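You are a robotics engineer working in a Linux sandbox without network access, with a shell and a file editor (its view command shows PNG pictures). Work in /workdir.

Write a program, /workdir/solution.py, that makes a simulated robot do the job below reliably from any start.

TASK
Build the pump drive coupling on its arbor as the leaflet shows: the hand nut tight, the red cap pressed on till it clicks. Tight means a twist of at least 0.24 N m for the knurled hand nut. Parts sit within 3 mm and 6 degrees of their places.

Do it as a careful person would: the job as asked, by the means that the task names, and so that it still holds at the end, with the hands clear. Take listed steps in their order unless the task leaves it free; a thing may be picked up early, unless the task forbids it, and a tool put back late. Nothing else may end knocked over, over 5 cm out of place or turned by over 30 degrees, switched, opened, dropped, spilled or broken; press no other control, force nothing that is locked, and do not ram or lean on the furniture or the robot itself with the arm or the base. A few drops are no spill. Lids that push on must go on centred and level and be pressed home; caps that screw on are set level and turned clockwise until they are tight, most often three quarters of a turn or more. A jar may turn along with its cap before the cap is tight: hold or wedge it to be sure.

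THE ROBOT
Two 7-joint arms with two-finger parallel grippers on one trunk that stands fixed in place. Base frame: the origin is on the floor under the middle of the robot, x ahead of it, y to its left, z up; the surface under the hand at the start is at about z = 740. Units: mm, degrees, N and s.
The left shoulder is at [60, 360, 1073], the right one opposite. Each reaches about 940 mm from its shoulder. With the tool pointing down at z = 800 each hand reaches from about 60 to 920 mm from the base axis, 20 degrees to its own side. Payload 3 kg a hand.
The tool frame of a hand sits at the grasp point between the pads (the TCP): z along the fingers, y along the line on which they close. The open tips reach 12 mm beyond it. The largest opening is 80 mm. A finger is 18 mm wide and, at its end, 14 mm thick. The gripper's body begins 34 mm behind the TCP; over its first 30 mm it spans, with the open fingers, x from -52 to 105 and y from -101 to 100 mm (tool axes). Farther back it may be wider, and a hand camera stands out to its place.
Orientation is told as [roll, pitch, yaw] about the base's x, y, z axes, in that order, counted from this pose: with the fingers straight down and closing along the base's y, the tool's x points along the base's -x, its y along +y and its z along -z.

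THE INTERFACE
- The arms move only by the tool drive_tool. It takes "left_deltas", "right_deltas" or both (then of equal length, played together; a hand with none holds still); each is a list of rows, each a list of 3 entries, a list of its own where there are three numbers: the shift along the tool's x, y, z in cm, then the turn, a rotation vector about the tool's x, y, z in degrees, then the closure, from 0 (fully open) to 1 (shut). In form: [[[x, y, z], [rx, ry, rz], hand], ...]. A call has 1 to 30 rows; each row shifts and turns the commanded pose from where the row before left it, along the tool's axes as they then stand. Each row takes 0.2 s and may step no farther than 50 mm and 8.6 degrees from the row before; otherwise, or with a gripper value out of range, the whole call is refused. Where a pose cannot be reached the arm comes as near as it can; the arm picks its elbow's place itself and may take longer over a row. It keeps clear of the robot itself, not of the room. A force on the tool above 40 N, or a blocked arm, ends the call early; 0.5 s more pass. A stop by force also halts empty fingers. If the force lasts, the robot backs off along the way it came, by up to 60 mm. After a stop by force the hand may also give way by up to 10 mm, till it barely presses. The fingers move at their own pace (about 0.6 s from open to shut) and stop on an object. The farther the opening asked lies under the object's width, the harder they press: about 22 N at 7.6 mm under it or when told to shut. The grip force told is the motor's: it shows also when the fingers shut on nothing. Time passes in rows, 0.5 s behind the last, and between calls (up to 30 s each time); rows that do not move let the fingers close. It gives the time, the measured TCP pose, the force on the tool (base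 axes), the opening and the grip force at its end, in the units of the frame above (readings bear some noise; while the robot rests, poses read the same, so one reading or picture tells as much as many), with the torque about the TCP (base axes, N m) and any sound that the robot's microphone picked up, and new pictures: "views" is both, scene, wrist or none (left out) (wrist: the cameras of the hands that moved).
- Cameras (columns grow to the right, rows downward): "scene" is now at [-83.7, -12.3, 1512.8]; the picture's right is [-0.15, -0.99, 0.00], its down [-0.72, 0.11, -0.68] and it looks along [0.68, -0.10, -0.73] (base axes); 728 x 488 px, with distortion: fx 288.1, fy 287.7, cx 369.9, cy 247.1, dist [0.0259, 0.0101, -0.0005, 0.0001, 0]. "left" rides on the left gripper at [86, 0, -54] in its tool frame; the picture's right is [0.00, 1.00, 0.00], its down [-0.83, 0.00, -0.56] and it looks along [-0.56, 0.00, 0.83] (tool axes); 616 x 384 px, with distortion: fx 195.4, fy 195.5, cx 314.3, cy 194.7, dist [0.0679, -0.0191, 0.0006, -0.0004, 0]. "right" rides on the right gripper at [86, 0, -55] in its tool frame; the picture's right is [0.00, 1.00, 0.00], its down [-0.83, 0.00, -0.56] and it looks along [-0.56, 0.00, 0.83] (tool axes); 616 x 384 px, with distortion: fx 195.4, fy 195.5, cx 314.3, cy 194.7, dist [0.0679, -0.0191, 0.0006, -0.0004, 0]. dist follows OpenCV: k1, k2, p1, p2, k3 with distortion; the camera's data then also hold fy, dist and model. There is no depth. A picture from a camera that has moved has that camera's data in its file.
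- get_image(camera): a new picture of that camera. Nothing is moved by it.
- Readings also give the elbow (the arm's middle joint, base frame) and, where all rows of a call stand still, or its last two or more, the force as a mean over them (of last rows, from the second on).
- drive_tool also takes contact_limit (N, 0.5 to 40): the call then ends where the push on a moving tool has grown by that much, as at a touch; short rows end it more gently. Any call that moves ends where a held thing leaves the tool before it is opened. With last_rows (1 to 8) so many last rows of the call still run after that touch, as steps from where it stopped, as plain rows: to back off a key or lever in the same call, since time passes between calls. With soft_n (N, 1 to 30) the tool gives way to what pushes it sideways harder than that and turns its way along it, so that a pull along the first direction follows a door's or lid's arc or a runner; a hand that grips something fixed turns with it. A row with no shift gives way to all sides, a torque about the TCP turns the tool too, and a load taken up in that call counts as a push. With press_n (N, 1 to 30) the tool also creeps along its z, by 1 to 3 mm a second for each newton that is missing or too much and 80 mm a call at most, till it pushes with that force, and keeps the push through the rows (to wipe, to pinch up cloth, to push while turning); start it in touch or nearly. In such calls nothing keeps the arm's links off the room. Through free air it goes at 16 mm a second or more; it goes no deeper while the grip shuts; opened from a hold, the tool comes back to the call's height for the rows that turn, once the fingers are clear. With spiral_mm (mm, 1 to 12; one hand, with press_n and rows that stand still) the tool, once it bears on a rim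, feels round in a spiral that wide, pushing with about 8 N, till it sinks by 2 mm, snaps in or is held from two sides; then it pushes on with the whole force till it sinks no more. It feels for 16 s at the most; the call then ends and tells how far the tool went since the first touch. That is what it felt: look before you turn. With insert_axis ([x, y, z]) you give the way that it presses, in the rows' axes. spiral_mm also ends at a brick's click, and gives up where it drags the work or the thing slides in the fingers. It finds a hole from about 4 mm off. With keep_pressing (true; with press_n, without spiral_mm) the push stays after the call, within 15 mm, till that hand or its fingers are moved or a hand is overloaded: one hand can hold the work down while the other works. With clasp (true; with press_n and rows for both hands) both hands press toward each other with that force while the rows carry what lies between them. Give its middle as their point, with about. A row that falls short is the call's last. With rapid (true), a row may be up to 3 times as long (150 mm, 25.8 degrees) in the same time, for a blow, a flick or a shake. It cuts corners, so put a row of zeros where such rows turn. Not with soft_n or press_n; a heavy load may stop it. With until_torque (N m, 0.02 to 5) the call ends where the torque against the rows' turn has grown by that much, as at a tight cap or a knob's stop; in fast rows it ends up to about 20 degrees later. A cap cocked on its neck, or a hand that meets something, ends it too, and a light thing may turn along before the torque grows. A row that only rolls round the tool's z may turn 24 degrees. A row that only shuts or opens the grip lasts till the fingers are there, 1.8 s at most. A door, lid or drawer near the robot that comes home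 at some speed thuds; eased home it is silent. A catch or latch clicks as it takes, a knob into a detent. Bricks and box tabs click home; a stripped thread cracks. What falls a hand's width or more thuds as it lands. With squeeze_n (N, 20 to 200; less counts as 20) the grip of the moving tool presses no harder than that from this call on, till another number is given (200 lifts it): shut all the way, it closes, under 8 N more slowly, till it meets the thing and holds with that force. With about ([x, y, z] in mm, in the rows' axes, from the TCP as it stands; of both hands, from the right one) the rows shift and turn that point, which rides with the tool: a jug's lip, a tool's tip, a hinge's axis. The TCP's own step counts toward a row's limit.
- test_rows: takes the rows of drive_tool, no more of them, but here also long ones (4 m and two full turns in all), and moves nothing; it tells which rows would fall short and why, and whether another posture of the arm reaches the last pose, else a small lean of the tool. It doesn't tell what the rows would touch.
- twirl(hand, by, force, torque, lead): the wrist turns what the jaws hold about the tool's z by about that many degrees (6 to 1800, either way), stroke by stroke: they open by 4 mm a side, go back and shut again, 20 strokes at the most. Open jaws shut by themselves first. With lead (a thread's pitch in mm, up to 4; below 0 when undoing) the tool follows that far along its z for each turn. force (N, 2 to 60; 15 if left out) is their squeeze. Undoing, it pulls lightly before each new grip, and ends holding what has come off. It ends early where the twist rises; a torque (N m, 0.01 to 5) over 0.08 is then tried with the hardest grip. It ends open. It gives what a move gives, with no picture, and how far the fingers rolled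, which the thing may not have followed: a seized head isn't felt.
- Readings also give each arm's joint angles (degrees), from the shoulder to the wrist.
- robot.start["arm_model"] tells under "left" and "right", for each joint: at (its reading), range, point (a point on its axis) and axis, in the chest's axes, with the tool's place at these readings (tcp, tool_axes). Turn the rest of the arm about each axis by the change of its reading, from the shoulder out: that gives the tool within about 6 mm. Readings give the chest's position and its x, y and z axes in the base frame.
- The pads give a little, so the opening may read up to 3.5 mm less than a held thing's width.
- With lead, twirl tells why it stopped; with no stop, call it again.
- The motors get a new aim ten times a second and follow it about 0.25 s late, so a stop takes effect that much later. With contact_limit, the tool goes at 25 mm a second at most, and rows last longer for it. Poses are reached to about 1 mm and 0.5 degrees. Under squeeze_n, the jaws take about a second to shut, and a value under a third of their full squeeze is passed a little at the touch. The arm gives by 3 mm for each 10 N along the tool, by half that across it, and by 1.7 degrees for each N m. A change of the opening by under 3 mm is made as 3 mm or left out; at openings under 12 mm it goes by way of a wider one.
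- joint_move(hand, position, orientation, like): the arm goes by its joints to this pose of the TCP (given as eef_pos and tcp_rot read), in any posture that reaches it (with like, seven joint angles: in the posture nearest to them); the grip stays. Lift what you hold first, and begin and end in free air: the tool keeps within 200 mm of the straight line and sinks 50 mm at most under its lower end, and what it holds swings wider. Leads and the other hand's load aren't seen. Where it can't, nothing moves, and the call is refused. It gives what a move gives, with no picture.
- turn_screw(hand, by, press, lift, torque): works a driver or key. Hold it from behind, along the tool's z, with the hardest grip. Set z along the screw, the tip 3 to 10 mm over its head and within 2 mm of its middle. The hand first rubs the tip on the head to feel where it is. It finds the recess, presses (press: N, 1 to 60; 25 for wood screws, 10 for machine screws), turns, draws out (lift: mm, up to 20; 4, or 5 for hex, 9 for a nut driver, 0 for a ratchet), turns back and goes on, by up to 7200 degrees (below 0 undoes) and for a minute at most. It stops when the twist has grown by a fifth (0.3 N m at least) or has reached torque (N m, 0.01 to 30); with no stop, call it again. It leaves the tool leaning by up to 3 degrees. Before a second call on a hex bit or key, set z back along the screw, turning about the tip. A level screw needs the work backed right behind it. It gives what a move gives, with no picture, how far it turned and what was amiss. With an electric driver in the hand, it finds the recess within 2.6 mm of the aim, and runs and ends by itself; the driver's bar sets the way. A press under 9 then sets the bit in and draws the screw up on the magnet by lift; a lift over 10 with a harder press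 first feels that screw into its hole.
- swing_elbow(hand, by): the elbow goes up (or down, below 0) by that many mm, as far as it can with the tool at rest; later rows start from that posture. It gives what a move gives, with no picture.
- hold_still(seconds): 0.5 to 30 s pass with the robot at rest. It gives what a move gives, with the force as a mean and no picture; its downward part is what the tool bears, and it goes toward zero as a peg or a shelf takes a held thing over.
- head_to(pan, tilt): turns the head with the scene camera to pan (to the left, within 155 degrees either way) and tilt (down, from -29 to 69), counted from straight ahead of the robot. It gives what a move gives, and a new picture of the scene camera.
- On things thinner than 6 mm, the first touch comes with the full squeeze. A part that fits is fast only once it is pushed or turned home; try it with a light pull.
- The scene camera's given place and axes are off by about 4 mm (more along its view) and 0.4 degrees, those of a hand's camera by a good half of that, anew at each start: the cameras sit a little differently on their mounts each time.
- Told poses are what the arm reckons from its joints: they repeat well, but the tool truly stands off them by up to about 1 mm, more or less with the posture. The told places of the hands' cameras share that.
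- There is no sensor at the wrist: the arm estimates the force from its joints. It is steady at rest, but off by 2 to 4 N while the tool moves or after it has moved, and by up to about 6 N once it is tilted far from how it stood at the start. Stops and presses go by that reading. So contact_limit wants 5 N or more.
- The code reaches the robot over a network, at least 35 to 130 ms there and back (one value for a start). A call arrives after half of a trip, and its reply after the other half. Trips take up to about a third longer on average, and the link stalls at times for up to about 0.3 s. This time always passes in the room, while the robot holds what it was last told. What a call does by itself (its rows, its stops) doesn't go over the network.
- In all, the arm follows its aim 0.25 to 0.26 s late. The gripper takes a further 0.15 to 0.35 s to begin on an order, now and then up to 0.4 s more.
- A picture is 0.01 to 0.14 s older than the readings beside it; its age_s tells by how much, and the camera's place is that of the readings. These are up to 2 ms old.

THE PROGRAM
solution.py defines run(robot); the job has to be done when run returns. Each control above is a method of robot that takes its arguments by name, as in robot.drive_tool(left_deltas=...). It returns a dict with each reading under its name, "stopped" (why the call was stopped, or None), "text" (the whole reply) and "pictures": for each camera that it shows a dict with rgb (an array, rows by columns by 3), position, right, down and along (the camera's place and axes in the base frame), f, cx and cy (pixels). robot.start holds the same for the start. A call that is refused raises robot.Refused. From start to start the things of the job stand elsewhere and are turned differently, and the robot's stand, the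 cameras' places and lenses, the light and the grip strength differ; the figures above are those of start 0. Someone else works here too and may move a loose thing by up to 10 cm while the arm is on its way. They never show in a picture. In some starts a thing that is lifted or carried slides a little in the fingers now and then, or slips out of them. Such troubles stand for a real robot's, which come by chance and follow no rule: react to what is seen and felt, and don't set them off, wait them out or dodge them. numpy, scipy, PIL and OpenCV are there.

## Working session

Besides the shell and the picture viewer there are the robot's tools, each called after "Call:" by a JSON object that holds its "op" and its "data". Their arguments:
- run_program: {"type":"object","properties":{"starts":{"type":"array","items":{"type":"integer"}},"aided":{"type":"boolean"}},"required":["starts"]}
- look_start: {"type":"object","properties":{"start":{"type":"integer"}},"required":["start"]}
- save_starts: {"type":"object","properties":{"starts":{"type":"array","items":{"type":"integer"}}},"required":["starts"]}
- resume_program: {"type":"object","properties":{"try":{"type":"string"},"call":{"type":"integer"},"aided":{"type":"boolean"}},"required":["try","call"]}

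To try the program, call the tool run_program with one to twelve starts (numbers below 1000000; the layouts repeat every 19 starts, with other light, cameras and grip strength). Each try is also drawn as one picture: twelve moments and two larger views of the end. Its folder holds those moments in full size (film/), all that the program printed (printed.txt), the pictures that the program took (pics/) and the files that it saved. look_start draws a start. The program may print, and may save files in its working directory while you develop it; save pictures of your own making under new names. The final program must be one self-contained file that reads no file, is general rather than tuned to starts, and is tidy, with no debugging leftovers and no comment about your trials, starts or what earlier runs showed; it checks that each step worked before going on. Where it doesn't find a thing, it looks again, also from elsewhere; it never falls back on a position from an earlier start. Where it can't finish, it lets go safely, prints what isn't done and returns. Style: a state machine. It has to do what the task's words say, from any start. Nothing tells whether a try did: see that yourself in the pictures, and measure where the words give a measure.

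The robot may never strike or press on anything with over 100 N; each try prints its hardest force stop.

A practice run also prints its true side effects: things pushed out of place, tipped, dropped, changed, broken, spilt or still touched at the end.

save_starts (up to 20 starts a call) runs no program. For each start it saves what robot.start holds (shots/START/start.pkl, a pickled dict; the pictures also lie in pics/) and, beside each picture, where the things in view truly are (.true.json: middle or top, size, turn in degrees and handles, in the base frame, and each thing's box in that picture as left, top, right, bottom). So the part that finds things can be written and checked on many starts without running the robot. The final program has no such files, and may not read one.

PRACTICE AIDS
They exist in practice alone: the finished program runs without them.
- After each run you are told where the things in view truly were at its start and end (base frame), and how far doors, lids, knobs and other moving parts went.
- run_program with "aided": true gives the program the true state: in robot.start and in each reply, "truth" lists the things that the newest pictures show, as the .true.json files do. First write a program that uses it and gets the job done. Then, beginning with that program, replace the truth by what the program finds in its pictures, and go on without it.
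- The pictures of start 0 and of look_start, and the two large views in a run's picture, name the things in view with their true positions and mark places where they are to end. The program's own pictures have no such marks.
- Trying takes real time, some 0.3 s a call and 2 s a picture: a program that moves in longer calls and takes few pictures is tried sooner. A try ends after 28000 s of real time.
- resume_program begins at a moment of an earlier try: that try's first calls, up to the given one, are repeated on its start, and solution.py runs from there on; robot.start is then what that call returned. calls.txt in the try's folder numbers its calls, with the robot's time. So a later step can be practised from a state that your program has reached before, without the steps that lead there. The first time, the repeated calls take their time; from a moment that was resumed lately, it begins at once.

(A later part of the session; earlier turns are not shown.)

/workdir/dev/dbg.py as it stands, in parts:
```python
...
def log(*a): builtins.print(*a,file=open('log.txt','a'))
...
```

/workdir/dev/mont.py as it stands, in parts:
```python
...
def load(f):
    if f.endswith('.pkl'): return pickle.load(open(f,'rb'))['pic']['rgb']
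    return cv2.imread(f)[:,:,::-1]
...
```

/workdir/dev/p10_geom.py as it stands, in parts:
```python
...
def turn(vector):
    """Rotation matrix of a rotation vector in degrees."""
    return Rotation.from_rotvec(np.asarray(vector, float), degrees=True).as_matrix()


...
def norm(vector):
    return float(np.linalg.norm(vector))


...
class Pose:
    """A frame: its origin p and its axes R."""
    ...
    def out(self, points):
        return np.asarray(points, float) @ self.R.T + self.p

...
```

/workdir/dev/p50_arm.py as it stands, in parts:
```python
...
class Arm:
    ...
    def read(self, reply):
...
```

```bash
cd /workdir; cat dev/dbg.py dev/rep.py dev/ed.py mk.sh dev/t8.py; python3 dev/rep.py 018
```

```text
import pickle,builtins
def log(*a): builtins.print(*a,file=open('log.txt','a'))
np.set_printoptions(precision=2,suppress=True,linewidth=200)
NM={'square-bore drive hub':'drive hub','spacer collar':'collar','drive pin':'pin','coupling bush':'bush','pump-side hub':'pump hub','thrust washer':'washer','knurled hand nut':'nut','thread guard cap':'cap'}
class Spy:
    def __init__(s,r): s._r=r; s.n=0; s.start=r.start; s.Refused=r.Refused; s.last=r.start; s.tag=''; s.note={}; s.seen={}
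    def __getattr__(s,k):
        f=getattr(s._r,k)
        def g(**a):
            r=f(**a); s.n+=1
            if k=='get_image':
                pickle.dump(dict(pic=r['pictures'][a['camera']],last={x:y for x,y in s.last.items() if x!='pictures'},truth=r.get('truth'),h=a['camera'],**s.note),open(f"v{s.n:03d}_{a['camera'][0]}_{s.tag}.pkl",'wb'))
                log(f'   pic {s.n}')
                s.truth=r.get('truth')
                for t in s.truth or []: s.seen[t['name'],tuple(t['centre'])]=t
            elif k=='test_rows':
                if 'every row is in reach' not in r['text']: log('   TEST',r['text'][:150].replace('would fall short',''))
            else:
                s.last=r
                if 'thud' in r['text'] or 'left the tool' in r['text']: s.seen={}; log('   DROP at',r['left_eef_pos'],r['right_eef_pos'])
                extra=[l for l in r['text'].split('\n') if not l.startswith(('left','right','chest','head','time_s','truth','stops so far'))]
                if extra: log(f'   [{s.n}]',' | '.join(extra)[:330].replace('the force on the tool','F').replace("the commanded pose now lies on the row's line, as far along as the tool got",'..'))
            return r
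        return g
def show(a,tag=''):
    print(f'[{a.robot.n}]',tag,a.pose.p,'rot',rotvec(a.pose.R@a.aim.pose.R.T),'F',a.force,'T',a.torque,'w',a.width,a.reply[a.name+'_finger_force'])

NM.update({'pin rack':'pin rack','washer stand':'washer stand','coupling leaflet':'leaflet'})
def note(*a):
    log(*[np.round(x,2) if isinstance(x,(float,np.ndarray)) else x for x in a])
def dbg_truth(job,pose,kind=None):
    kind=kind or job.kind; T=[t for t in getattr(job.robot,'truth',None) or [] if NM.get(t['name'])==kind.name]
    if not T: return ''
    c=pose.out([0,0,kind.height/2]); t=min(T,key=lambda t:norm(t['centre']-c))
    return f"err {np.round(c-t['centre'],1)} tilt {t['tilt']}"+(f" yaw {wrap(pose.yaw-t['yaw']-90,kind.period):.1f}" if kind.period else '')
def dbg_stock(job):
    keep=getattr(job.robot,'truth',None); job.robot.truth=list(job.robot.seen.values())
    for t in job.tall[:1]+job.holders+job.loose: note('   stock',t.kind.name,t.pose.p,round(t.pose.yaw),t.support,dbg_truth(job,t.pose,t.kind))
    for t in job.robot.truth:
        if t['tilt']>5: note('   TILTED',t)
    job.robot.seen={}; job.robot.truth=keep
import sys,glob,re
for d in sorted(glob.glob('/workdir/runs/'+sys.argv[1]+'*'),key=lambda d:int(d.split('start')[1])):
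    try: L=open(d+'/log.txt').read().split('\n')
    except: continue
    out=[]; st=''; 
    for l in L:
        if l.startswith('STATE'):
            p=l.split(); st=' '.join(p[2:-1])
            if p[1] not in('find_arbor','calibrate','take_stock','choose','approach','grip','carry','align','insert','release','inspect','screw','tighten','press_cap','finish'): out.append(p[1].upper()+':'+st)
        elif 'DROP' in l: out.append(l.strip())
        elif 'TILTED' in l:
            t=eval(l.split('TILTED')[1]); out.append(f"tilted {t['name']} {t['centre']} {t['tilt']}")
        elif l.startswith('  spiral'): out.append(f'sp:{st}>{l.split()[1]}')
        elif l.startswith('  inhand'):
            v=[float(x) for x in re.findall(r'-?\d+\.?\d*',l)]
            if abs(v[0])>4.5 or abs(v[2])>3 or abs(v[3])>2.5 or v[4]<.5 or (len(v)>8 and max(map(abs,v[6:9]))>3.5): out.append(f'[{st} '+re.sub(r' +',' ',l[9:])+']')
        elif l.startswith('  nut'): out.append('nut '+l.split()[1])
        elif 'passed its limit' in l or 'blocked' in l or 'crack' in l or 'short' in l and 'TEST' not in l: out.append('!!'+st+l[:90])
        elif l.startswith('  inspect'):
            v=[float(x) for x in re.findall(r'-?\d+\.?\d*',l)]
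            if abs(v[2])>1.8 or v[4]<.5: out.append(f'[insp {st} z{v[2]} s{v[4]} n{v[5]}]')
        elif l.startswith('  close'):
            v=[float(x) for x in re.findall(r'-?\d+\.?\d*',l)]
            if v[4]<.5: out.append(f'[close {st} s{v[4]} n{v[5]}]')
    print(d.split('/')[-1],'|',' '.join(out),'|',open(d+'/printed.txt').read().strip()[-150:])
def sub(f,*pairs):
    f='/workdir/dev/'+f; s=open(f).read()
    for a,b in zip(pairs[::2],pairs[1::2]):
        assert a in s,(f,a)
        s=s.replace(a,b)
    open(f,'w').write(s)
def between(f,a,b,new):
    f='/workdir/dev/'+f; s=open(f).read(); i=s.index(a); j=s.index(b,i)
    open(f,'w').write(s[:i]+new+s[j:])
#!/bin/sh
# ./mk.sh        development build;  ./mk.sh final   clean build;  ./mk.sh xN   experiment
cd /workdir
case "$1" in
final) cat dev/p[0-9][0-9]_*.py | grep -v '# DBG' > solution.py;;
"") cat dev/p[0-9][0-9]_*.py dev/dbg.py > solution.py;;
*) cat dev/p[0-9][0-9]_*.py dev/dbg.py dev/$1.py > solution.py;;
esac
python3 -m py_compile solution.py
from sv import *
import time
LAY=pickle.load(open('layouts.pkl','rb'))
KS={k.name:k for k in ORDER}; KS.update(rack=RACK,stand=STAND)
class R: start=pickle.load(open(glob.glob('../shots/*/start.pkl')[0],'rb'))
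arms=[Arm(R,'left'),Arm(R,'right')]
for n in range(int(sys.argv[1]),int(sys.argv[2])):
    T=LAY[n]; tr=lambda n:[t for t in T if NM.get(t['name'])==n]; t0=time.time()
    A=np.array(tr('rack')[0]['centre'])-[90,255,10]
    L=tr('leaflet')[0]; LP=upright(*L['centre'][:2],BENCH,L['yaw']+90)*Pose([-96.5,0,0])
    wall=lambda b,d: Body([Solid((500,2000),-100,1500,(500+d,0))],upright(*A[:2],BENCH,b),12)
    tall=[Thing(LEAFLET,LP,margin=12),wall(0,395),wall(-90,625)]
    things=[Thing(KS[k],upright(*t['centre'][:2],t['foot_top_z'][0],t['yaw']+90)) for t in T for k in [NM.get(t['name'])] if k in KS]
    stack=[Thing(ARBOR,Pose(A),margin=1)]; out=[]; used=[]
    for kind in ORDER:
        if kind in (PIN,BUSH):
            if len(used)==4: used=[]
            places=[Pose(A+[*h,kind.seat]) for k,h in enumerate(HOLES)]; places=[p for p in places if all(norm(p.p-u.p)>5 for u in used)]
        else: places=[Pose(A+kind.seat*UP)]
        best=(np.inf,None)
        for part in [t for t in things if t.kind is kind]:
            B=tall+stack+[t for t in things if t is not part]
            b=next(ranked_grasps(arms,part,places[0],B),(np.inf,None))
            if b[0]<best[0]: best=b
            if best[0]<12: break
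        if best[1] is None:
            out.append(f'{kind.name} NONE'); part=[t for t in things if t.kind is kind][0]; things.remove(part); pl=places[0]
        else:
            g=best[1]; things.remove(g.part); B=tall+stack+things
            c,p=best_put(g.arm,kind,g.held,places[0],B); pl=p.place
            r=route(g.arm,g.aim.at_height(TRAVEL),p.aim(g.held).at_height(TRAVEL),tall)
            out.append(f"{kind.name[:4]} {g.arm.name[0]}{g.tilt}"+(f" y{g.yaw} d{p.drop:.0f} c{best[0]:.0f}/{c:.0f} r{g.room(B):.0f}" if best[0]>19 or n==0 else '')+('' if r and len(r)==1 else f' ROUTE{r and len(r)}'))
        if kind in (PIN,BUSH): used.append(pl)
        stack.append(Thing(kind,pl if kind is not NUT else pl.raised(-10.5),margin=1))
    print(n,' | '.join(out),round(time.time()-t0),flush=True)
018_start4 | [close pin s0.49 n35.0] sp:pin>-1.0 [insp pin z0.14 s0.49 n23.0] [close pin s0.46 n35.0] [close pin s0.35 n34.0] SURVEY:pin [close pin s0.44 n34.0] DROP at [596.4, -55.1, 930.7] [399.4, -329.3, 999.6] LOST:bush SURVEY:bush tilted coupling bush [554.0, -82.0, 752.0] 90 SURVEY:bush tilted coupling bush [554.0, -82.0, 752.0] 90 [close bush s0.21 n67.0] SURVEY:bush tilted coupling bush [554.0, -82.0, 752.0] 90 [close bush s0.12 n68.0] SURVEY:bush tilted coupling bush [554.0, -82.0, 752.0] 90 [close bush s0.2 n67.0] SURVEY:bush tilted coupling bush [554.0, -82.0, 752.0] 90 [close bush s0.18 n68.0] SURVEY:bush tilted coupling bush [554.0, -82.0, 752.0] 90 !!bush   [346] the right forearm leant on something, up to 28 N | stopped in row 9 (right hand): [close bush s0.32 n64.0] SURVEY:bush tilted coupling bush [554.0, -82.0, 752.0] 90 !!bush   [369] the right forearm leant on something, up to 82 N | hardest press of base, trunk o [close bush s0.15 n69.0] SURVEY:bush tilted coupling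 bush [554.0, -82.0, 752.0] 90 !!bush   [392] the right forearm leant on something, up to 45 N | hardest press of base, trunk o [close bush s0.17 n67.0] SURVEY:bush tilted coupling bush [554.0, -82.0, 752.0] 90 SURVEY:bush | Not done: bush, pump hub, washer, nut, cap (8 tries to find the part failed).
018_start7 | [close pin s0.48 n37.0] !!pin   [102] stopped in row 2 (left hand): F passed its limit at 40 N (the readings are from a [close pin s0.3 n14.0] SURVEY:pin !!pin   [137] stopped in row 2 (right hand): F passed its limit at 40 N (the readings are from  !!pin   [139] stopped in row 1 (right hand): F passed its limit at 40 N (the readings are from  SURVEY:pin !!pin   [140] the right forearm leant on something, up to 111 N | hardest press of base, trunk  !!pin   [142] the right forearm leant on something, up to 26 N | hardest press of base, trunk o !!pin   [166] hardest press of base, trunk or arm so far: 88 N | stopped in row 21 (right hand) !!pin   [173] hardest press of base, trunk or arm so far: 88 N | stopped in row 6 (left hand):  | Not done: pin, pin, pin, bush, bush, bush, bush, pump hub, washer, nut, cap (row 1 steps farther than a row can; nothing moved).
018_start8 | SURVEY:pin SURVEY:pin SURVEY:pin SURVEY:pin SURVEY:pin SURVEY:pin SURVEY:pin SURVEY:pin SURVEY:pin | Not done: pin, bush, bush, bush, bush, pump hub, washer, nut, cap (8 tries to find the part failed).
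018_start9 | DROP at [627.1, 213.7, 930.0] [400.1, -329.9, 999.6] LOST:pin SURVEY:pin tilted drive pin [626.0, 203.0, 746.0] 90 sp:pin>-0.5 SURVEY:pin tilted drive pin [626.0, 203.0, 746.0] 90 SURVEY:pin tilted drive pin [626.0, 203.0, 746.0] 90 SURVEY:pin tilted drive pin [626.0, 203.0, 746.0] 90 SURVEY:pin tilted drive pin [626.0, 203.0, 746.0] 90 [close pin s0.04 n31.0] SURVEY:pin tilted drive pin [626.0, 203.0, 746.0] 90 SURVEY:pin !!pin   [245] the right forearm leant on something, up to 35 N | stopped in row 8 (right hand): tilted drive pin [626.0, 203.0, 746.0] 90 SURVEY:pin tilted drive pin [626.0, 203.0, 746.0] 90 SURVEY:pin !!pin   [279] the right forearm leant on something, up to 83 N | stopped in row 6 (right hand): tilted drive pin [626.0, 203.0, 746.0] 90 [close pin s0.1 n16.0] SURVEY:pin | Not done: pin, bush, bush, bush, bush, pump hub, washer, nut, cap (8 tries to find the part failed).
018_start10 | nut True | The coupling is built.
018_start11 | [close pin s0.43 n29.0] SURVEY:pin SURVEY:pin SURVEY:pin SURVEY:pin [close pin s0.2 n18.0] SURVEY:pin SURVEY:pin SURVEY:pin [close pin s0.39 n29.0] SURVEY:pin [close pin s0.05 n36.0] SURVEY:pin | Not done: pin, bush, bush, bush, bush, pump hub, washer, nut, cap (8 tries to find the part failed).
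018_start12 | [pin [-5.31 0.35 -3.48] 0.02 0.76 18 err [-2.5 5.6 -4.2] tilt 0] sp:pin>7.2 [pin [ 5.9 -1.27 -8.21] -0.0 0.74 19 err [ -0.8 -0.6 -11.6] tilt 0] nut True sp:cap>0.8 | The coupling is built.
018_start13 | sp:drive hub>0.2 SURVEY:pin SURVEY:pin SURVEY:pin SURVEY:pin SURVEY:pin SURVEY:pin SURVEY:pin SURVEY:pin SURVEY:pin | Not done: pin, bush, bush, bush, bush, pump hub, washer, nut, cap (8 tries to find the part failed).
018_start14 | [close pin s0.46 n33.0] DROP at [642.8, 99.6, 930.2] [400.2, -330.0, 999.9] LOST:pin SURVEY:pin tilted drive pin [559.0, 180.0, 746.0] 90 SURVEY:pin tilted drive pin [559.0, 180.0, 746.0] 90 [close pin s0.4 n33.0] SURVEY:pin tilted drive pin [559.0, 180.0, 746.0] 90 [pin [ 0.49 -1.45 -16.66] -0.01 0.66 28 err [ 4. -2.9 3. ] tilt 1] sp:pin>3.2 sp:pin>0.9 [close pin s0.49 n33.0] SURVEY:pin tilted drive pin [561.0, 178.0, 746.0] 90 SURVEY:pin tilted drive pin [561.0, 178.0, 746.0] 90 SURVEY:pin tilted drive pin [561.0, 178.0, 746.0] 90 SURVEY:pin !!pin   [254] the right forearm leant on something, up to 39 N | stopped in row 7 (right hand): tilted drive pin [561.0, 178.0, 746.0] 90 [close pin s0.01 n24.0] SURVEY:pin !!pin   [279] the right forearm leant on something, up to 170 N | hardest press of base, trunk  tilted drive pin [561.0, 178.0, 746.0] 90 [close pin s0.08 n36.0] SURVEY:pin !!pin   [302] the right forearm leant on something, up to 21 N | hardest press of base, trunk o tilted drive pin [561.0, 178.0, 746.0] 90 SURVEY:pin !!pin   [310] the right forearm leant on something, up to 66 N | hardest press of base, trunk o !!pin   [318] the right forearm leant on something, up to 108 N | hardest press of base, trunk  tilted drive pin [561.0, 178.0, 746.0] 90 SURVEY:pin !!pin   [336] the right forearm leant on something, up to 13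 N | hardest press of base, trunk o tilted drive pin [561.0, 178.0, 746.0] 90 !!pin   [351] the right forearm leant on something, up to 106 N | hardest press of base, trunk  [close pin s0.02 n29.0] SURVEY:pin | Not done: pin, bush, bush, bush, bush, pump hub, washer, nut, cap (8 tries to find the part failed).
018_start16 | [close pin s0.43 n34.0] [close pin s0.46 n38.0] nut True | The coupling is built.
018_start17 | nut True [close cap s0.04 n31.0] SURVEY:cap SURVEY:cap !!cap   [344] the right forearm leant on something, up to 39 N | stopped in row 8 (right hand): SURVEY:cap SURVEY:cap !!cap   [378] the right forearm leant on something, up to 63 N | stopped in row 6 (right hand): SURVEY:cap SURVEY:cap !!cap   [404] the right forearm leant on something, up to 36 N | stopped in row 8 (right hand): !!cap   [412] the right forearm leant on something, up to 99 N | hardest press of base, trunk o SURVEY:cap !!cap   [430] the right forearm leant on something, up to 25 N | hardest press of base, trunk o SURVEY:cap !!cap   [438] the right forearm leant on something, up to 15 N | hardest press of base, trunk o !!cap   [446] the right forearm leant on something, up to 111 N | hardest press of base, trunk  SURVEY:cap | Not done: cap (8 tries to find the part failed).
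018_start18 | [drive hub [-0.53 -0.33 -3.08] 0.26 0.82 248 err [ 0.1 0.7 -0.8] tilt 0 yaw 1.8] SURVEY:collar sp:pin>-0.5 SURVEY:pin SURVEY:pin SURVEY:pin [close pin s0.0 n21.0] SURVEY:pin [close pin s0.32 n34.0] SURVEY:pin [close pin s0.0 n27.0] SURVEY:pin [close pin s0.04 n20.0] SURVEY:pin [close pin s0.19 n15.0] SURVEY:pin [close pin s0.42 n35.0] [pin [ 10.88 -0.25 -12.01] -9.68 0.63 18 err [ 13.7 -7.9 -13.5] tilt 0] sp:pin>-6.0 [insp pin z-0.17 s0.42 n38.0] [insp bush z1.81 s0.83 n76.0] SURVEY:bush SURVEY:bush SURVEY:bush SURVEY:bush SURVEY:bush !!bush   [455] the right forearm leant on something, up to 72 N | hardest press of base, trunk o !!bush   [456] the right forearm leant on something, up to 42 N | hardest press of base, trunk o SURVEY:bush !!bush   [472] the right forearm leant on something, up to 92 N | hardest press of base, trunk o !!bush   [473] the right forearm leant on something, up to 55 N | hardest press of base, trunk o !!bush   [475] the right forearm leant on something, up to 45 N | hardest press of base, trunk o SURVEY:bush !!bush   [481] the right forearm leant on something, up to 96 N | hardest press of base, trunk o !!bush   [487] hardest press of base, trunk or arm so far: 55 N | stopped in row 8 (left hand):  !!bush   [489] the right forearm leant on something, up to 70 N | hardest press of base, trunk o SURVEY:bush !!bush   [507] the right forearm leant on something, up to 32 N | hardest press of base, trunk o SURVEY:bush | Not done: bush, pump hub, washer, nut, cap (8 tries to find the part failed).
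```

```bash
cd /workdir; python3 - <<'E'
import pickle,glob,numpy as np
np.set_printoptions(precision=0,suppress=True,linewidth=200)
for f in sorted(glob.glob('runs/018_start14/v*_*.pkl')):
    d=pickle.load(open(f,'rb')); l=d['last']; h=d['h']
    if h=='right': print(f.split('/')[-1],np.array(l[h+'_eef_pos']),np.array(l[h+'_tcp_rot']),np.array(l[h+'_joint angles']),np.array(l[h+'_elbow']))
E
python3 - <<'E'
import pickle,glob
s=pickle.load(open(glob.glob('/workdir/shots/*/start.pkl')[0],'rb'))
import pprint; pprint.pprint(s['arm_model'],width=200)
print(s['text'])
E
```

```text
v013_r_.pkl [ 470. -330.  950.] [0. 0. 0.] [ 12. -12.  -8. 152.  -3.  40.   6.] [  75. -369. 1399.]
v015_r_.pkl [ 710. -330.  950.] [0. 0. 0.] [ 10.  25.  -8. 103.   4.  53.   0.] [ 266. -337. 1325.]
v017_r_.pkl [710. -90. 950.] [0. 0. 0.] [24. 34. -2. 88.  2. 58. 22.] [ 285. -262. 1289.]
v019_r_.pkl [470. -91. 950.] [0. 0. 0.] [ 34.   0.  -0. 138.   0.  42.  33.] [ 131. -313. 1388.]
v021_r_.pkl [637.  35. 905.] [0. 0. 0.] [34. 37.  1. 90. -0. 53. 35.] [ 271. -217. 1278.]
v023_r_.pkl [637.  35. 905.] [ 0.  0. 90.] [ 21.  38.  17.  90. -13.  54. -48.] [ 291. -247. 1274.]
v025_r_.pkl [636.  34. 905.] [  0.   0. 180.] [   8.   42.   32.   90.  -26.   56. -131.] [ 312. -278. 1263.]
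v087_r_sv.pkl [ 425. -308.  949.] [ -0.   0. -20.] [-16. -21.  26. 159.  14.  41.  18.] [  25. -312. 1394.]
v089_r_sv.pkl [ 665. -307.  950.] [ -0.   0. -20.] [-18.  20.  25. 113. -11.  50.  32.] [ 239. -383. 1345.]
v091_r_sv.pkl [665. -67. 950.] [ -0.   0. -20.] [  2.  32.  28.  96. -17.  56.  56.] [ 286. -313. 1304.]
v093_r_sv.pkl [426. -68. 950.] [ -0.   0. -20.] [  2.  -4.  37. 142.   3.  41.  56.] [ 104. -309. 1393.]
v114_r_.pkl [767.  24. 929.] [   0.   15. -180.] [  14.   53.   26.   66.  -34.   55. -135.] [ 340. -256. 1205.]
v117_r_sv.pkl [ 425. -308.  950.] [  0.  -0. -20.] [  0. -20.   8. 160.   4.  40.  25.] [  29. -348. 1398.]
v119_r_sv.pkl [ 665. -308.  949.] [  0.  -0. -20.] [ -2.  18.   7. 113.  -3.  48.  27.] [ 237. -355. 1348.]
v121_r_sv.pkl [665. -67. 950.] [ -0.   0. -20.] [16. 29. 12. 96. -7. 56. 50.] [ 271. -283. 1310.]
v123_r_sv.pkl [425. -67. 950.] [  0.   0. -20.] [ 20.  -3.  18. 142.   2.  41.  57.] [ 108. -314. 1393.]
v136_r_.pkl [767.  25. 930.] [  0.  15. 180.] [  21.   50.   14.   67.  -23.   52. -139.] [ 328. -237. 1212.]
v138_r_.pkl [767.  25. 804.] [ -0.  15. 180.] [  22.   62.   12.   65.  -25.   42. -136.] [ 348. -226. 1148.]
v141_r_sv.pkl [ 450. -320.  950.] [ 0.  0. 20.] [ 12. -16.  -6. 156.  -3.  40. -12.] [  56. -370. 1399.]
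v143_r_sv.pkl [ 690. -320.  950.] [ 0.  0. 20.] [ 10.  22.  -7. 108.   3.  51. -18.] [ 253. -336. 1336.]
v145_r_sv.pkl [690. -80. 950.] [ 0.  0. 20.] [26. 32. -3. 92.  2. 57.  3.] [ 273. -259. 1299.]
v147_r_sv.pkl [450. -80. 951.] [ 0.  0. 20.] [ 34.  -1.   2. 140.   0.  42.  16.] [ 122. -315. 1391.]
v160_r_.pkl [561. 194. 930.] [  0.  15. 170.] [  45.   40.    7.   82.  -23.   52. -107.] [ 242. -165. 1261.]
v162_r_.pkl [560. 195. 804.] [  0.  15. 170.] [  47.   52.    4.   81.  -25.   41. -103.] [ 262. -138. 1202.]
v168_r_align.pkl [612.  62. 825.] [ -0.  15. 120.] [ 43.  45.  -4.  88. -16.  50. -68.] [ 269. -171. 1237.]
v176_r_.pkl [610.  53. 847.] [  1.  15. 120.] [ 41.  42.  -1.  90. -17.  52. -69.] [ 267. -183. 1253.]
v205_r_sv.pkl [ 425. -308.  950.] [ -0.  -0. -20.] [ 17. -20.  -9. 160.  -6.  40.  32.] [  33. -382. 1398.]
v207_r_sv.pkl [ 666. -307.  950.] [ -0.  -0. -20.] [ 15.  18. -10. 113.   4.  49.  22.] [ 234. -329. 1347.]
v209_r_sv.pkl [664. -67. 950.] [  0.   0. -20.] [31. 28. -6. 97.  3. 55. 44.] [ 256. -253. 1312.]
v211_r_sv.pkl [425. -68. 950.] [  0.   0. -20.] [ 39.  -3.  -0. 142.   0.  41.  58.] [ 111. -319. 1393.]
v213_r_sv.pkl [ 450. -320.  951.] [ 0.  0. 20.] [ 28. -17. -24. 156. -10.  40.  -6.] [  58. -398. 1397.]
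v215_r_sv.pkl [ 690. -320.  949.] [ 0.  0. 20.] [ 24.  24. -23. 107.  11.  51. -24.] [ 251. -308. 1332.]
v217_r_sv.pkl [690. -80. 950.] [ 0.  0. 20.] [ 38.  33. -17.  92.  11.  57.  -2.] [ 262. -233. 1296.]
v219_r_sv.pkl [450. -80. 950.] [ 0.  0. 20.] [ 49.  -1. -14. 140.  -0.  42.  16.] [ 123. -317. 1391.]
v239_r_sv.pkl [ 400. -295.  950.] [-0.  0.  0.] [ 34. -26. -26. 163. -17.  42.  23.] [  19. -430. 1389.]
v241_r_sv.pkl [ 640. -294.  950.] [-0.  0.  0.] [ 37.  17. -32. 118.  12.  48.  -2.] [ 213. -299. 1355.]
v243_r_sv.pkl [640. -55. 950.] [0. 0. 0.] [ 49.  28. -24. 101.  14.  54.  19.] [ 226. -221. 1318.]
v245_r_sv.pkl [401. -56. 951.] [0. 0. 0.] [ 61.  -5. -19. 144.  -2.  41.  44.] [ 108. -330. 1395.]
v247_r_sv.pkl [ 470. -330.  950.] [0. 0. 0.] [ 45. -16. -42. 152. -16.  41.  16.] [  79. -419. 1394.]
v249_r_sv.pkl [ 710. -330.  949.] [0. 0. 0.] [ 37.  31. -39. 102.  23.  56. -12.] [ 265. -271. 1311.]
v251_r_sv.pkl [710. -90. 950.] [0. 0. 0.] [ 48.  39. -33.  87.  23.  61.  10.] [ 261. -201. 1275.]
v253_r_sv.pkl [470. -90. 950.] [0. 0. 0.] [ 72.   1. -39. 138.   1.  42.  33.] [ 130. -311. 1388.]
v267_r_.pkl [565.  14. 931.] [  -0.   45. -170.] [ 90.  34. -62. 123. -74.  -7. -70.] [ 132. -150. 1312.]
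v269_r_.pkl [565.  14. 805.] [  -0.   45. -170.] [ 94.  69. -67. 121. -49. -28. -68.] [ 112.  -48. 1156.]
v272_r_sv.pkl [ 425. -307.  950.] [  0.   0. -20.] [ 50. -27. -46. 159. -27.  44.  48.] [  47. -467. 1381.]
v274_r_sv.pkl [ 665. -308.  950.] [  0.  -0. -20.] [ 50.  26. -49. 112.  25.  52.   9.] [ 228. -255. 1332.]
v276_r_sv.pkl [665. -68. 950.] [  0.  -0. -20.] [ 61.  36. -42.  96.  27.  59.  30.] [ 223. -182. 1293.]
v278_r_sv.pkl [425. -67. 950.] [  0.   0. -20.] [ 90.  -5. -51. 142.  -6.  41.  63.] [ 124. -335. 1392.]
v303_r_sv.pkl [ 416. -234.  969.] [-0.  0. -2.] [ 67. -30. -50. 156. -31.  50.  45.] [  74. -491. 1372.]
v305_r_sv.pkl [ 690. -320.  950.] [ 0.  0. 20.] [ 48.  32. -50. 106.  29.  56. -35.] [ 249. -245. 1313.]
v307_r_sv.pkl [690. -80. 950.] [ 0.  0. 20.] [ 60.  41. -45.  91.  32.  62. -14.] [ 237. -174. 1274.]
v309_r_sv.pkl [449. -80. 950.] [-0.  0. 20.] [ 98.  -2. -62. 140.  -4.  42.  18.] [ 129. -325. 1390.]
v311_r_sv.pkl [ 413. -236.  949.] [-0. -0.  6.] [ 68. -28. -52. 157. -32.  45.  37.] [  80. -480. 1376.]
v313_r_sv.pkl [ 640. -294.  949.] [ 0. -0.  0.] [ 61.  26. -58. 117.  28.  52. -13.] [ 208. -238. 1338.]
v315_r_sv.pkl [640. -55. 950.] [ 0. -0. -0.] [ 71.  37. -51. 100.  33.  59.   8.] [ 197. -163. 1294.]
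v317_r_sv.pkl [400. -55. 951.] [ 0. -0. -0.] [108. -12. -66. 144. -16.  42.  54.] [ 142. -367. 1389.]
v337_r_sv.pkl [ 409. -190.  968.] [ 0. -0.  0.] [ 80. -31. -56. 154. -34.  50.  51.] [ 105. -495. 1367.]
v339_r_sv.pkl [ 710. -330.  950.] [ 0.  0. -0.] [ 135.  -40. -123.  101.  -38.   61.   25.] [ 277. -479. 1286.]
v341_r_sv.pkl [710. -90. 950.] [-0.  0.  0.] [ 160.  -52. -121.   85.  -46.   70.   46.] [ 342. -385. 1235.]
v343_r_sv.pkl [470. -91. 950.] [-0.  0.  0.] [126. -29. -91. 135. -39.  51.  61.] [ 217. -438. 1348.]
{'left': {'at': [12.72, 0.95, 5.51, 115.6, -0.09, 63.46, 18.31],
          'axis': [[0.0, 0.0, -1.0], [0.2202, 0.9755, 0.0], [-0.0162, 0.0037, -0.9999], [0.3129, 0.9498, -0.0016], [-0.8494, 0.2806, 0.4469], [0.3135, 0.9496, -0.0003], [0.0003, 0.0002, 1.0]],
          'point': [[60.0, 360.0, 0.0], [60.0, 360.0, 0.0], [65.1, 358.8, 316.0], [143.5, 333.0, 314.6], [504.7, 213.9, 216.8], [504.7, 213.9, 216.8], [588.2, 186.3, 109.8]],
          'range': [[-164.0, 164.0], [-99.0, 99.0], [-164.0, 164.0], [6.0, 174.0], [-164.0, 164.0], [-33.0, 179.0], [-209.0, 119.0]],
          'slides': [False, False, False, False, False, False, False],
          'tcp': [588.2, 186.2, 9.8],
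          'tool_axes': [[-1.0, -0.0007, 0.0003], [-0.0007, 1.0, -0.0002], [-0.0003, -0.0002, -1.0]]},
 'right': {'at': [5.91, -13.08, 6.0, 122.85, 1.41, 70.08, 11.22],
           'axis': [[0.0, 0.0, 1.0], [-0.1029, 0.9947, 0.0], [-0.2251, -0.0233, 0.9741], [-0.2037, 0.9788, -0.0237], [0.9225, 0.1838, -0.3393], [-0.1956, 0.9807, -0.0005], [0.0015, -0.0002, -1.0]],
           'point': [[60.0, -360.0, 0.0], [60.0, -360.0, 0.0], [-11.1, -367.4, 307.8], [67.5, -350.6, 326.4], [448.8, -272.5, 273.7], [448.8, -272.5, 273.7], [535.2, -255.3, 166.8]],
           'range': [[-164.0, 164.0], [-99.0, 99.0], [-164.0, 164.0], [6.0, 174.0], [-164.0, 164.0], [-33.0, 179.0], [-209.0, 119.0]],
           'slides': [False, False, False, False, False, False, False],
           'tcp': [535.4, -255.3, 66.8],
           'tool_axes': [[-1.0, -0.001, -0.0015], [-0.001, 1.0, -0.0002], [0.0015, -0.0002, -1.0]]}}
time_s: 0.0
left_eef_pos: [588.2, 186.3, 1082.7]
left_tcp_rot: [0.0, 0.0, 0.1]
left_ft_force: [0.0, 0.0, 0.0]
left_ft_torque: [0.0, 0.0, 0.0]
left_width: 80.0
left_finger_force: 0.1
left_joint angles: [12.7, 1.0, 5.5, 115.6, -0.1, 63.5, 18.3]
left_elbow: [143.0, 333.0, 1387.9]
right_eef_pos: [535.4, -255.1, 1139.7]
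right_tcp_rot: [0.0, -0.1, 0.1]
right_ft_force: [0.0, 0.0, 0.0]
right_ft_torque: [0.0, 0.0, 0.0]
right_width: 80.0
right_finger_force: 0.0
right_joint angles: [5.9, -13.1, 6.0, 122.9, 1.4, 70.1, 11.2]
right_elbow: [68.1, -351.0, 1398.8]
chest position: [-0.1, -0.0, 1073.2]
chest axes: [[1.0, 0.0004, 0.0], [-0.0004, 1.0, 0.0], [0.0, 0.0, 1.0]]
head pan, tilt: [-1.7, 46.3]
```

```bash
cd /workdir; sed -n '/STATE choose pin/,$p' runs/018_start7/log.txt | cut -c1-260 | head -120
```

```text
STATE choose pin 140.9
  grasp left [590.3  427.12 768.94] -40 15 34 9.05 [284.9, 307.0, 1303.0]
STATE approach pin 140.9
   pic 71
   nb pin [-0.55 -1.29  0.  ] 0.53 16
   nb pin rack [-0.26 -1.09  0.13] 0.9 116
   pic 73
  close [-0.55 -0.47 -0.01] 0.0 0.48 37 err [ 0.7 -1.3 -0.5] tilt 0
STATE grip pin 150.0
  width 11.2 held [-7.98  0.   28.08]
STATE carry pin 153.2
  put 30 0.0
STATE align pin 159.0
   pic 79
  register [-0.54  0.28 -0.05] 0.8 270
  inhand [ 0.06  0.18 -0.89] -0.13 0.75 18 err [ 1.  -0.4 -1.1] tilt 0
  host [-0.09  0.02  0.43] -0.65 0.85 252
STATE insert pin 166.0
  down -0.7 False [2.7 0.3 0.3] [0.49 0.68]
STATE release pin 168.4
STATE inspect pin 171.6
   pic 84
  register [ 0.02 -0.09  0.23] 0.86 249
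  inspect [-0.27  0.21 -0.53] 0.0 0.84 23 err [ 0.4 -0.3 -0.9] tilt 0
STATE choose pin 171.6
   TEST right hand : row 4, 5 (row 4: the arm would meet the other arm; short by 19.0 mm and 4.0 degrees; no clear posture reaches the last po
   TEST right hand : row 4, 5 (row 4: the arm would meet the other arm; short by 16.0 mm and 4.0 degrees; no clear posture reaches the last po
   TEST right hand : row 4, 5 (row 4: the arm would meet the other arm; short by 21.0 mm and 4.0 degrees; no clear posture reaches the last po
   TEST right hand : row 4, 5 (row 4: the arm would meet the other arm; short by 22.0 mm and 5.0 degrees; another posture of the arm reaches t
   TEST right hand : row 3, 4 (row 3: the arm would meet the other arm; short by 20.0 mm and 3.0 degrees; no clear posture reaches the last po
   TEST right hand : row 4, 5 (row 4: the arm would meet the other arm; short by 23.0 mm and 6.0 degrees; another posture of the arm reaches t
   TEST right hand : row 3, 4 (row 3: the arm would meet the other arm; short by 18.0 mm and 3.0 degrees; no clear posture reaches the last po
   TEST right hand : row 5 (row 5: the arm would meet the other arm; short by 20.0 mm and 6.0 degrees; another posture of the arm reaches the 
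   TEST right hand : row 3, 4 (row 3: the arm would meet the other arm; short by 14.0 mm and 2.0 degrees; no clear posture reaches the last po
   TEST right hand : row 5 (row 5: the arm would meet the other arm; short by 14.0 mm and 4.0 degrees; another posture of the arm reaches the 
   TEST right hand : row 3, 4 (row 3: the arm would meet the other arm; short by 6.0 mm and 1.0 degrees; no clear posture reaches the last pos
   TEST right hand : row 5 (row 5: the arm would meet the other arm; short by 5.0 mm and 2.0 degrees; another posture of the arm reaches the l
   TEST right hand : row 3 (row 3: the arm would meet the other arm; short by 101.0 mm and 0.0 degrees; another posture of the arm reaches the
  grasp right [394.29 154.4  768.92] 170 15 34 13.72 [-40.0, -285.9, 1375.1]
STATE approach pin 50.8
   pic 101
   nb pin [-0.73  1.58  0.  ] 0.18 15
   [102] stopped in row 2 (left hand): F passed its limit at 40 N (the readings are from after the stop); the commanded pose is now the measured one
   pic 103
  close [-1.01 -3.53 -0.  ] 0.0 0.3 14 err [  0.3 -10.1  -0.5] tilt 0
STATE survey pin 186.0
   pic 106
   pic 108
   pic 110
   pic 112
   pic 115
   pic 117
   pic 119
   pic 121
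STATE take_stock pin 216.1
   stock leaflet [840.06  83.65 740.17] 0 1.0 err [-88.9  -1.4  -1.3] tilt 0 yaw -0.0
   stock pin rack [726.06 339.43 740.05] 0 0.74 err [ 1.1 -0.6  0.1] tilt 0 yaw 0.0
   stock washer stand [ 516.97 -243.93  740.06] 170 1.0 err [1.  2.1 0.1] tilt 0 yaw -0.1
   stock pump hub [ 526.93 -105.28  740.15] -27 0.83 err [ 1.9  0.7 -0.1] tilt 0 yaw 0.3
   stock bush [683.55 -17.48 740.01] 0 0.93 err [ 2.5  0.5 -0.5] tilt 0
   stock bush [ 636.02 -106.52  739.99] 0 0.92 err [ 2.   0.5 -0.5] tilt 0
   stock bush [ 668.56 -319.4   740.01] 0 0.91 err [ 1.6  0.6 -0.5] tilt 0
   stock bush [792.34  31.06 740.01] 0 0.85 err [ 3.3  1.1 -0.5] tilt 0
   stock cap [776.38 271.51 740.  ] 0 0.9 err [ 3.4  0.5 -0.3] tilt 0
   stock nut [ 642.56 -211.55  739.99] 0 0.83 err [ 1.6  0.4 -0.1] tilt 0
   stock washer [ 517.31 -244.96  752.  ] 0 0.86 err [ 1.3  1.  -0.2] tilt 0
   stock pin [727.88 101.01 740.  ] 0 0.87 err [ 1.9  0.  -0.5] tilt 0
   stock pin [777.99  72.95 740.01] 0 0.73 err [ 2.  -1.1 -0.5] tilt 0
   stock pin [394.09 160.21 740.  ] 0 0.72 err [ 1.1 -0.8 -0.5] tilt 0
STATE choose pin 216.1
   TEST right hand : row 4, 5 (row 4: the arm would meet the other arm; short by 25.0 mm and 5.0 degrees; no clear posture reaches the last po
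   TEST right hand : row 4, 5 (row 4: the arm would meet the other arm; short by 22.0 mm and 5.0 degrees; no clear posture reaches the last po
   TEST right hand : row 4, 5 (row 4: the arm would meet the other arm; short by 26.0 mm and 5.0 degrees; no clear posture reaches the last po
   TEST right hand : row 4, 5 (row 4: the arm would meet the other arm; short by 15.0 mm and 4.0 degrees; no clear posture reaches the last po
   TEST right hand : row 3, 4 (row 3: the arm would meet the other arm; short by 25.0 mm and 4.0 degrees; no clear posture reaches the last po
   TEST right hand : row 4, 5 (row 4: the arm would meet the other arm; short by 16.0 mm and 4.0 degrees; another posture of the arm reaches t
   TEST right hand : row 3, 4 (row 3: the arm would meet the other arm; short by 22.0 mm and 3.0 degrees; no clear posture reaches the last po
   TEST right hand : row 5 (row 5: the arm would meet the other arm; short by 14.0 mm and 4.0 degrees; another posture of the arm reaches the 
   TEST right hand : row 3, 4 (row 3: the arm would meet the other arm; short by 17.0 mm and 2.0 degrees; no clear posture reaches the last po
   TEST right hand : row 5 (row 5: the arm would meet the other arm; short by 8.0 mm and 2.0 degrees; another posture of the arm reaches the l
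   TEST right hand : row 3, 4 (row 3: the arm would meet the other arm; short by 9.0 mm and 1.0 degrees; no clear posture reaches the last pos
  grasp right [394.09 160.21 768.92] 160 15 34 12.16 [-41.0, -327.0, 1382.0]
STATE approach pin 205.3
   pic 136
   nb pin [0.34 2.04 0.  ] 0.67 17
   [137] stopped in row 2 (right hand): F passed its limit at 40 N (the readings are from after the stop) (hand on the other arm); the commanded pose is now the measured one
   pic 138
  close [ 0.15  0.62 -0.  ] 0.0 0.76 16 err [ 1.2 -0.2 -0.5] tilt 0
STATE grip pin 236.9
   [139] stopped in row 1 (right hand): F passed its limit at 40 N (the readings are from after the stop); the commanded pose is now the measured one
STATE survey pin 238.0
   [140] the right forearm leant on something, up to 111 N | hardest press of base, trunk or arm so far: 88 N | stopped in row 17 (right hand): the arm was blocked (forearm on something outside); the commanded pose is now the measured one
   pic 141
   [142] the right forearm leant on something, up to 26 N | hardest press of base, trunk or arm so far: 88 N | stopped in row 8 (right hand): the arm was blocked; the commanded pose is now the measured one
   pic 143
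   [144] hardest press of base, trunk or arm so far: 88 N
   pic 145
   [146] hardest press of base, trunk or arm so far: 88 N
   pic 147
   [148] hardest press of base, trunk or arm so far: 88 N
   [149] hardest press of base, trunk or arm so far: 88 N
   pic 150
   [151] hardest press of base, trunk or arm so far: 88 N
   pic 152
   [153] hardest press of base, trunk or arm so far: 88 N
   pic 154
   [155] hardest press of base, trunk or arm so far: 88 N
   pic 156
STATE take_stock pin 265.1
   stock leaflet [840.06  83.65 740.17] 0 1.0 err [-88.9  -1.4  -1.3] tilt 0 yaw -0.0
   stock pin rack [725.92 339.43 740.06] 0 0.74 err [ 0.9 -0.6  0.1] tilt 0 yaw 0.0
   stock washer stand [ 517.27 -243.57  739.99] -10 1.0 err [ 1.3  2.4 -0. ] tilt 0 yaw 0.5
   stock pump hub [ 526.72 -105.21  740.07] -27 0.82 err [ 1.7  0.8 -0.2] tilt 0 yaw -0.2
   stock bush [682.57 -18.23 740.  ] 0 0.88 err [ 1.6 -0.2 -0.5] tilt 0
   stock bush [ 668.33 -318.35  740.  ] 0 0.87 err [ 1.3  1.6 -0.5] tilt 0
   stock bush [791.12  29.68 740.  ] 0 0.85 err [ 2.1 -0.3 -0.5] tilt 0
   stock bush [ 636.01 -106.51  740.  ] 0 0.84 err [ 2.   0.5 -0.5] tilt 0
   stock cap [774.81 270.4  740.  ] 0 0.89 err [ 1.8 -0.6 -0.4] tilt 0
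   stock nut [ 642.58 -211.34  740.01] 0 0.8 err [ 1.6  0.7 -0.1] tilt 0
   stock washer [ 517.58 -244.43  752.  ] 0 0.81 err [ 1.6  1.6 -0.2] tilt 0
```

```bash
cd /workdir; cat dev/sv.py dev/dv.py dev/al.py dev/mont.py | head -120; ls runs/018_start14 | head -30; grep -h "leant" runs/018_start14/log.txt | head -3 | cut -c1-400; head -c 1500 runs/018_start14/calls.txt
```

```text
from dv import *
NM={'square-bore drive hub':'drive hub','spacer collar':'collar','drive pin':'pin','coupling bush':'bush','pump-side hub':'pump hub','thrust washer':'washer','knurled hand nut':'nut','thread guard cap':'cap','pin rack':'rack','washer stand':'stand','coupling leaflet':'leaflet'}
def survey(d):
    vs=[];T={}
    for f in sorted(glob.glob(d+'/v*_sv.pkl')):
        p=pickle.load(open(f,'rb')); vs.append(LV(f,p['h']))
        for t in p['truth'] or []: T[(t['name'],tuple(t['centre']))]=t
    return vs,list(T.values())
import glob,pickle,sys,os,json
sys.path.insert(0,'/workdir/dev')
from mont import mont
for f in sorted(glob.glob('/workdir/dev/p[0-9][0-9]_*.py')): exec(compile(open(f).read(),f,'exec'))
def rd(L,h): return Pose(L[h+'_eef_pos'],Rotation.from_euler('xyz',L[h+'_tcp_rot'],degrees=True).as_matrix()@FINGERS_DOWN)
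def LV(f,h,mount=None):
    d=pickle.load(open(f,'rb')); L=d['last']
    return View(d['pic'],rd(L,h),L[h+'_width'],np.zeros(6) if mount is None else mount)
def over(v,items,size=400,centre=None,half=None,bodies=()):
    px=[v.edge_points(s,p,bodies)[1] for s,p in items]; px=np.vstack(px) if px else np.zeros((0,2))
    if centre is None: 
        centre=(px.max(0)+px.min(0))/2 if len(px) else v.size/2
    if half is None: half=np.ptp(px,axis=0).max()/2+10 if len(px) else 190
    k=size/2/half; M=np.array([[-k,0,size/2+k*centre[0]],[0,-k,size/2+k*centre[1]]])
    im=cv2.warpAffine(v.rgb.astype(np.uint8),M,(size,size),flags=cv2.INTER_CUBIC)
    for q in px@M[:,:2].T+M[:,2]: cv2.circle(im,(int(q[0]*8),int(q[1]*8)),8,(0,255,0),-1,cv2.LINE_AA,3)
    return im
np.set_printoptions(precision=2,suppress=True,linewidth=200)
from sv import *
LAY=pickle.load(open('layouts.pkl','rb'))
KS={k.name:k for k in ORDER+[ARBOR]}
def cases(pat):
    for f in sorted(glob.glob('../runs/'+pat+'/v*_align.pkl')):
        d=pickle.load(open(f,'rb')); L=d['last']; h=d['h']; st=int(f.split('start')[1].split('/')[0])
        v=View(d['pic'],rd(L,h),L[h+'_width'],d['mount'],d['white']); kind=KS[d['kind']]
        world=[Thing(KS[n],Pose(p,R)) for n,p,R in d['world']]; held=Pose(*d['held'])
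        A=np.array([t for t in LAY[st%19] if t['name']=='pin rack'][0]['centre'])-[90,255,10]
        T=[t for t in d['truth'] or [] if NM.get(t['name'])==kind.name]
        if not T: continue
        c=(v.hand*held).out(kind.height/2*UP); t=min(T,key=lambda t:norm(t['centre']-c))
        fit=fit_model([v],ARBOR.solids,upright(*world[0].pose.p[:2],BENCH,world[0].pose.yaw),[3,3,.5,0,0,.3],world[1:]+[Body(kind.solids,v.hand*held)],(7,5,3,2,1.5,1.5))
        yield f,st,v,kind,world,held,t,fit.pose.p-A if fit.count>40 else world[0].pose.p-A
import sys,pickle,numpy as np,cv2
def load(f):
    if f.endswith('.pkl'): return pickle.load(open(f,'rb'))['pic']['rgb']
    return cv2.imread(f)[:,:,::-1]
def mont(ims,cols,out):
    h=max(i.shape[0] for i in ims); w=max(i.shape[1] for i in ims)
    rows=(len(ims)+cols-1)//cols
    M=np.zeros((rows*h,cols*w,3),np.uint8)
    for k,i in enumerate(ims): M[k//cols*h:k//cols*h+i.shape[0],k%cols*w:k%cols*w+i.shape[1]]=i
    cv2.imwrite(out,M[:,:,::-1])
calls.txt
film
film.png
log.txt
pics
printed.txt
solution.py
v004_l_.pkl
v006_l_.pkl
v008_l_.pkl
v010_l_.pkl
v013_r_.pkl
v015_r_.pkl
v017_r_.pkl
v019_r_.pkl
v021_r_.pkl
v023_r_.pkl
v025_r_.pkl
v029_l_.pkl
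v031_l_.pkl
v033_l_.pkl
v036_l_.pkl
v038_l_.pkl
v044_l_align.pkl
v051_l_.pkl
v054_l_.pkl
v056_l_.pkl
v062_l_align.pkl
v067_l_.pkl
v070_l_.pkl
   [254] the right forearm leant on something, up to 39 N | stopped in row 7 (right hand): the arm was blocked (forearm on something outside); the commanded pose is now the measured one
   [255] the right forearm leant on something, up to 15 N
   [257] the right forearm leant on something, up to 17 N
1 1.8 s drive_tool
2 4.2 s drive_tool
3 6.2 s drive_tool
4 6.3 s get_image
5 9.2 s drive_tool
6 9.2 s get_image
7 12.1 s drive_tool
8 12.2 s get_image
9 15.0 s drive_tool
10 15.1 s get_image
11 18.0 s drive_tool
12 20.0 s drive_tool
13 20.1 s get_image
14 22.9 s drive_tool
15 23.0 s get_image
16 25.9 s drive_tool
17 25.9 s get_image
18 28.8 s drive_tool
19 28.9 s get_image
20 35.7 s drive_tool
21 35.9 s get_image
22 39.3 s drive_tool
23 39.4 s get_image
24 42.8 s drive_tool
25 42.9 s get_image
26 49.6 s drive_tool
27 50.6 s drive_tool
28 54.5 s drive_tool
29 54.6 s get_image
30 58.0 s drive_tool
31 58.1 s get_image
32 61.5 s drive_tool
33 61.6 s get_image
34 72.3 s test_rows
35 76.3 s drive_tool
36 76.5 s get_image
37 79.0 s drive_tool
38 79.1 s get_image
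39 81.3 s drive_tool
40 83.2 s drive_tool
41 84.2 s drive_tool
42 88.9 s drive_tool
43 90.8 s drive_tool
44 90.8 s get_image
45 92.6 s drive_tool
46 99.2 s drive_tool
47 101.9 s drive_tool
48 104.7 s drive_tool
49 106.1 s drive_tool
50 107.9 s drive_tool
51 108.0 s get_image
52 108.8 s test_rows
53 114.5 s drive_tool
54 114.6 s get_image
55 116.8 s drive_tool
56 117.0 s get_image
57 119.0 s drive_tool
58 120.7 s drive_tool
59 121.7 s drive_tool
60 126.1 s drive_tool
61 128.6 s drive_tool
62 128.7 s get_image
63 130.3 s drive_tool
64 135.5 s drive_tool
65 136.7 s drive_tool
66 138.5 s drive_tool
67 138.6 s get_image
68 140.7 s test_rows
69 145.3 s drive_tool
70 145.4 s get_image
71 147.7 s drive_tool
72 147.8 s get_image
73 1
```

```bash
cd /workdir/dev; cat > k1.py <<'E'
from sv import *
S=pickle.load(open(glob.glob('../shots/*/start.pkl')[0],'rb'))
LAY=pickle.load(open('layouts.pkl','rb'))
def fk(h,q):
    m=S['arm_model'][h]; T=Pose([0,0,1073.2]); pts=[]
    for a,p,at,x in zip(m['axis'],m['point'],m['at'],q):
        a=np.array(a); p=np.array(p); pts.append(T.out(p)); R=turn(a/norm(a)*(x-at)); T=T*Pose(p-R@p,R)
    return np.array(pts),T*Pose(m['tcp'],np.array(m['tool_axes']).T)
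if __name__=='__main__':
  for d in sorted(glob.glob('../runs/018*')):
    st=int(d.split('start')[1]); A=np.array([t for t in LAY[st%19] if t['name']=='pin rack'][0]['centre'])-[90,255,10]
    L=open(d+'/log.txt').read().split('\n'); bad=[int(l.split('[')[1].split(']')[0]) for l in L if 'leant' in l and 'stopped' in l]
    lo={'left':[1e9],'right':[1e9]}
    for f in sorted(glob.glob(d+'/v*.pkl')):
        n=int(os.path.basename(f)[1:4]); l=pickle.load(open(f,'rb'))['last']
        for h in lo:
            P,T=fk(h,l[h+'_joint angles'])
            if n-1 in bad and h=='right': print('   ',st,A[:2],n,P[2],P[3],P[4],T.p-l[h+'_eef_pos'])
            if not bad or n<bad[0]:
                if P[2][0]<lo[h][0]: lo[h]=P[2]
    print(st,A[:2],lo)
E
OMP_NUM_THREADS=1 python3 k1.py
```

```text
10 [ 635. -115.] {'left': array([-110.21,  317.83, 1336.13]), 'right': array([-111.03, -283.17, 1327.56])}
11 [635. -15.] {'left': array([-100.92,  419.79, 1338.56]), 'right': array([-110.71, -243.15, 1312.06])}
12 [635. -15.] {'left': array([-110.14,  293.62, 1331.13]), 'right': array([-111.89, -277.68, 1325.25])}
13 [685. -65.] {'left': array([-109.3 ,  319.93, 1337.05]), 'right': array([-110.54, -304.29, 1333.32])}
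    14 [635.  35.] 303 [  -2.11 -507.84 1345.48] [  74.   -490.6  1372.26] [ 351.75 -294.01 1176.11] [ 0.34 -0.29  0.12]
    14 [635.  35.] 311 [   3.27 -497.05 1352.22] [  80.4  -480.26 1376.2 ] [ 347.6  -294.66 1156.14] [ 0.37 -0.24  0.44]
    14 [635.  35.] 337 [  30.88 -522.01 1342.93] [ 105.29 -495.62 1366.87] [ 353.41 -259.63 1174.48] [ 0.19 -0.23  0.41]
14 [635.  35.] {'left': array([-105.24,  387.31, 1341.22]), 'right': array([-108.78, -324.16, 1337.93])}
16 [685.  85.] {'left': array([-105.14,  387.88, 1341.22]), 'right': array([-108.36, -334.87, 1339.42])}
    17 [635.  85.] 405 [  -6.43 -434.36 1373.05] [  72.48 -421.97 1393.65] [ 365.15 -312.61 1155.64] [ 0.12 -0.18  0.52]
    17 [635.  85.] 431 [ -21.39 -450.77 1364.73] [  53.18 -428.87 1392.41] [ 341.86 -276.44 1174.03] [ 0.09 -0.58  0.15]
    17 [635.  85.] 439 [   1.17 -439.86 1373.22] [  81.37 -432.27 1391.02] [ 379.96 -332.52 1156.16] [ 0.21 -0.08  0.42]
17 [635.  85.] {'left': array([-108.61,  336.26, 1339.45]), 'right': array([-111.31, -303.71, 1332.69])}
    18 [685. -15.] 457 [  64.22 -578.25 1301.67] [ 139.11 -552.58 1324.88] [ 368.26 -267.28 1182.18] [-0.14 -0.01  0.53]
    18 [685. -15.] 474 [  63.08 -578.67 1301.29] [ 138.11 -553.43 1324.54] [ 368.27 -268.93 1181.86] [-0.15 -0.44 -0.06]
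    18 [685. -15.] 476 [  62.68 -577.08 1302.81] [ 137.81 -551.9  1325.8 ] [ 369.14 -269.25 1181.35] [-0.15 -0.15 -0.19]
    18 [685. -15.] 482 [  77.48 -567.8  1310.61] [ 154.17 -542.37 1327.28] [ 376.97 -267.81 1156.27] [-0.49  0.27 -0.15]
    18 [685. -15.] 508 [  70.67 -577.63 1302.05] [ 146.56 -552.51 1322.46] [ 380.04 -271.88 1177.56] [ 0.22 -0.57  0.03]
18 [685. -15.] {'left': array([-104.81,  392.29, 1340.93]), 'right': array([-113.83, -139.79, 1218.59])}
4 [635.  85.] {'left': array([-109.4 ,  335.24, 1338.86]), 'right': array([-110.78, -329.61, 1337.32])}
    7 [635.  85.] 141 [  61.53 -473.26 1368.19] [ 136.15 -440.29 1380.49] [ 380.29 -230.02 1155.87] [ 0.93 -0.02 -0.03]
    7 [635.  85.] 143 [ 138.22 -441.93 1368.19] [ 217.17 -424.06 1352.25] [ 540.57 -310.32 1160.58] [ 0.25 -0.25  0.14]
7 [635.  85.] {'left': array([-109.63,  404.45, 1336.13]), 'right': array([-110.61, -337.57, 1338.23])}
8 [635. -65.] {'left': array([-109.82,  347.48, 1339.45]), 'right': array([-110.3 , -290.54, 1330.15])}
9 [635.  85.] {'left': array([-106.99,  385.21, 1340.34]), 'right': array([-110.03, -317.33, 1336.11])}
```

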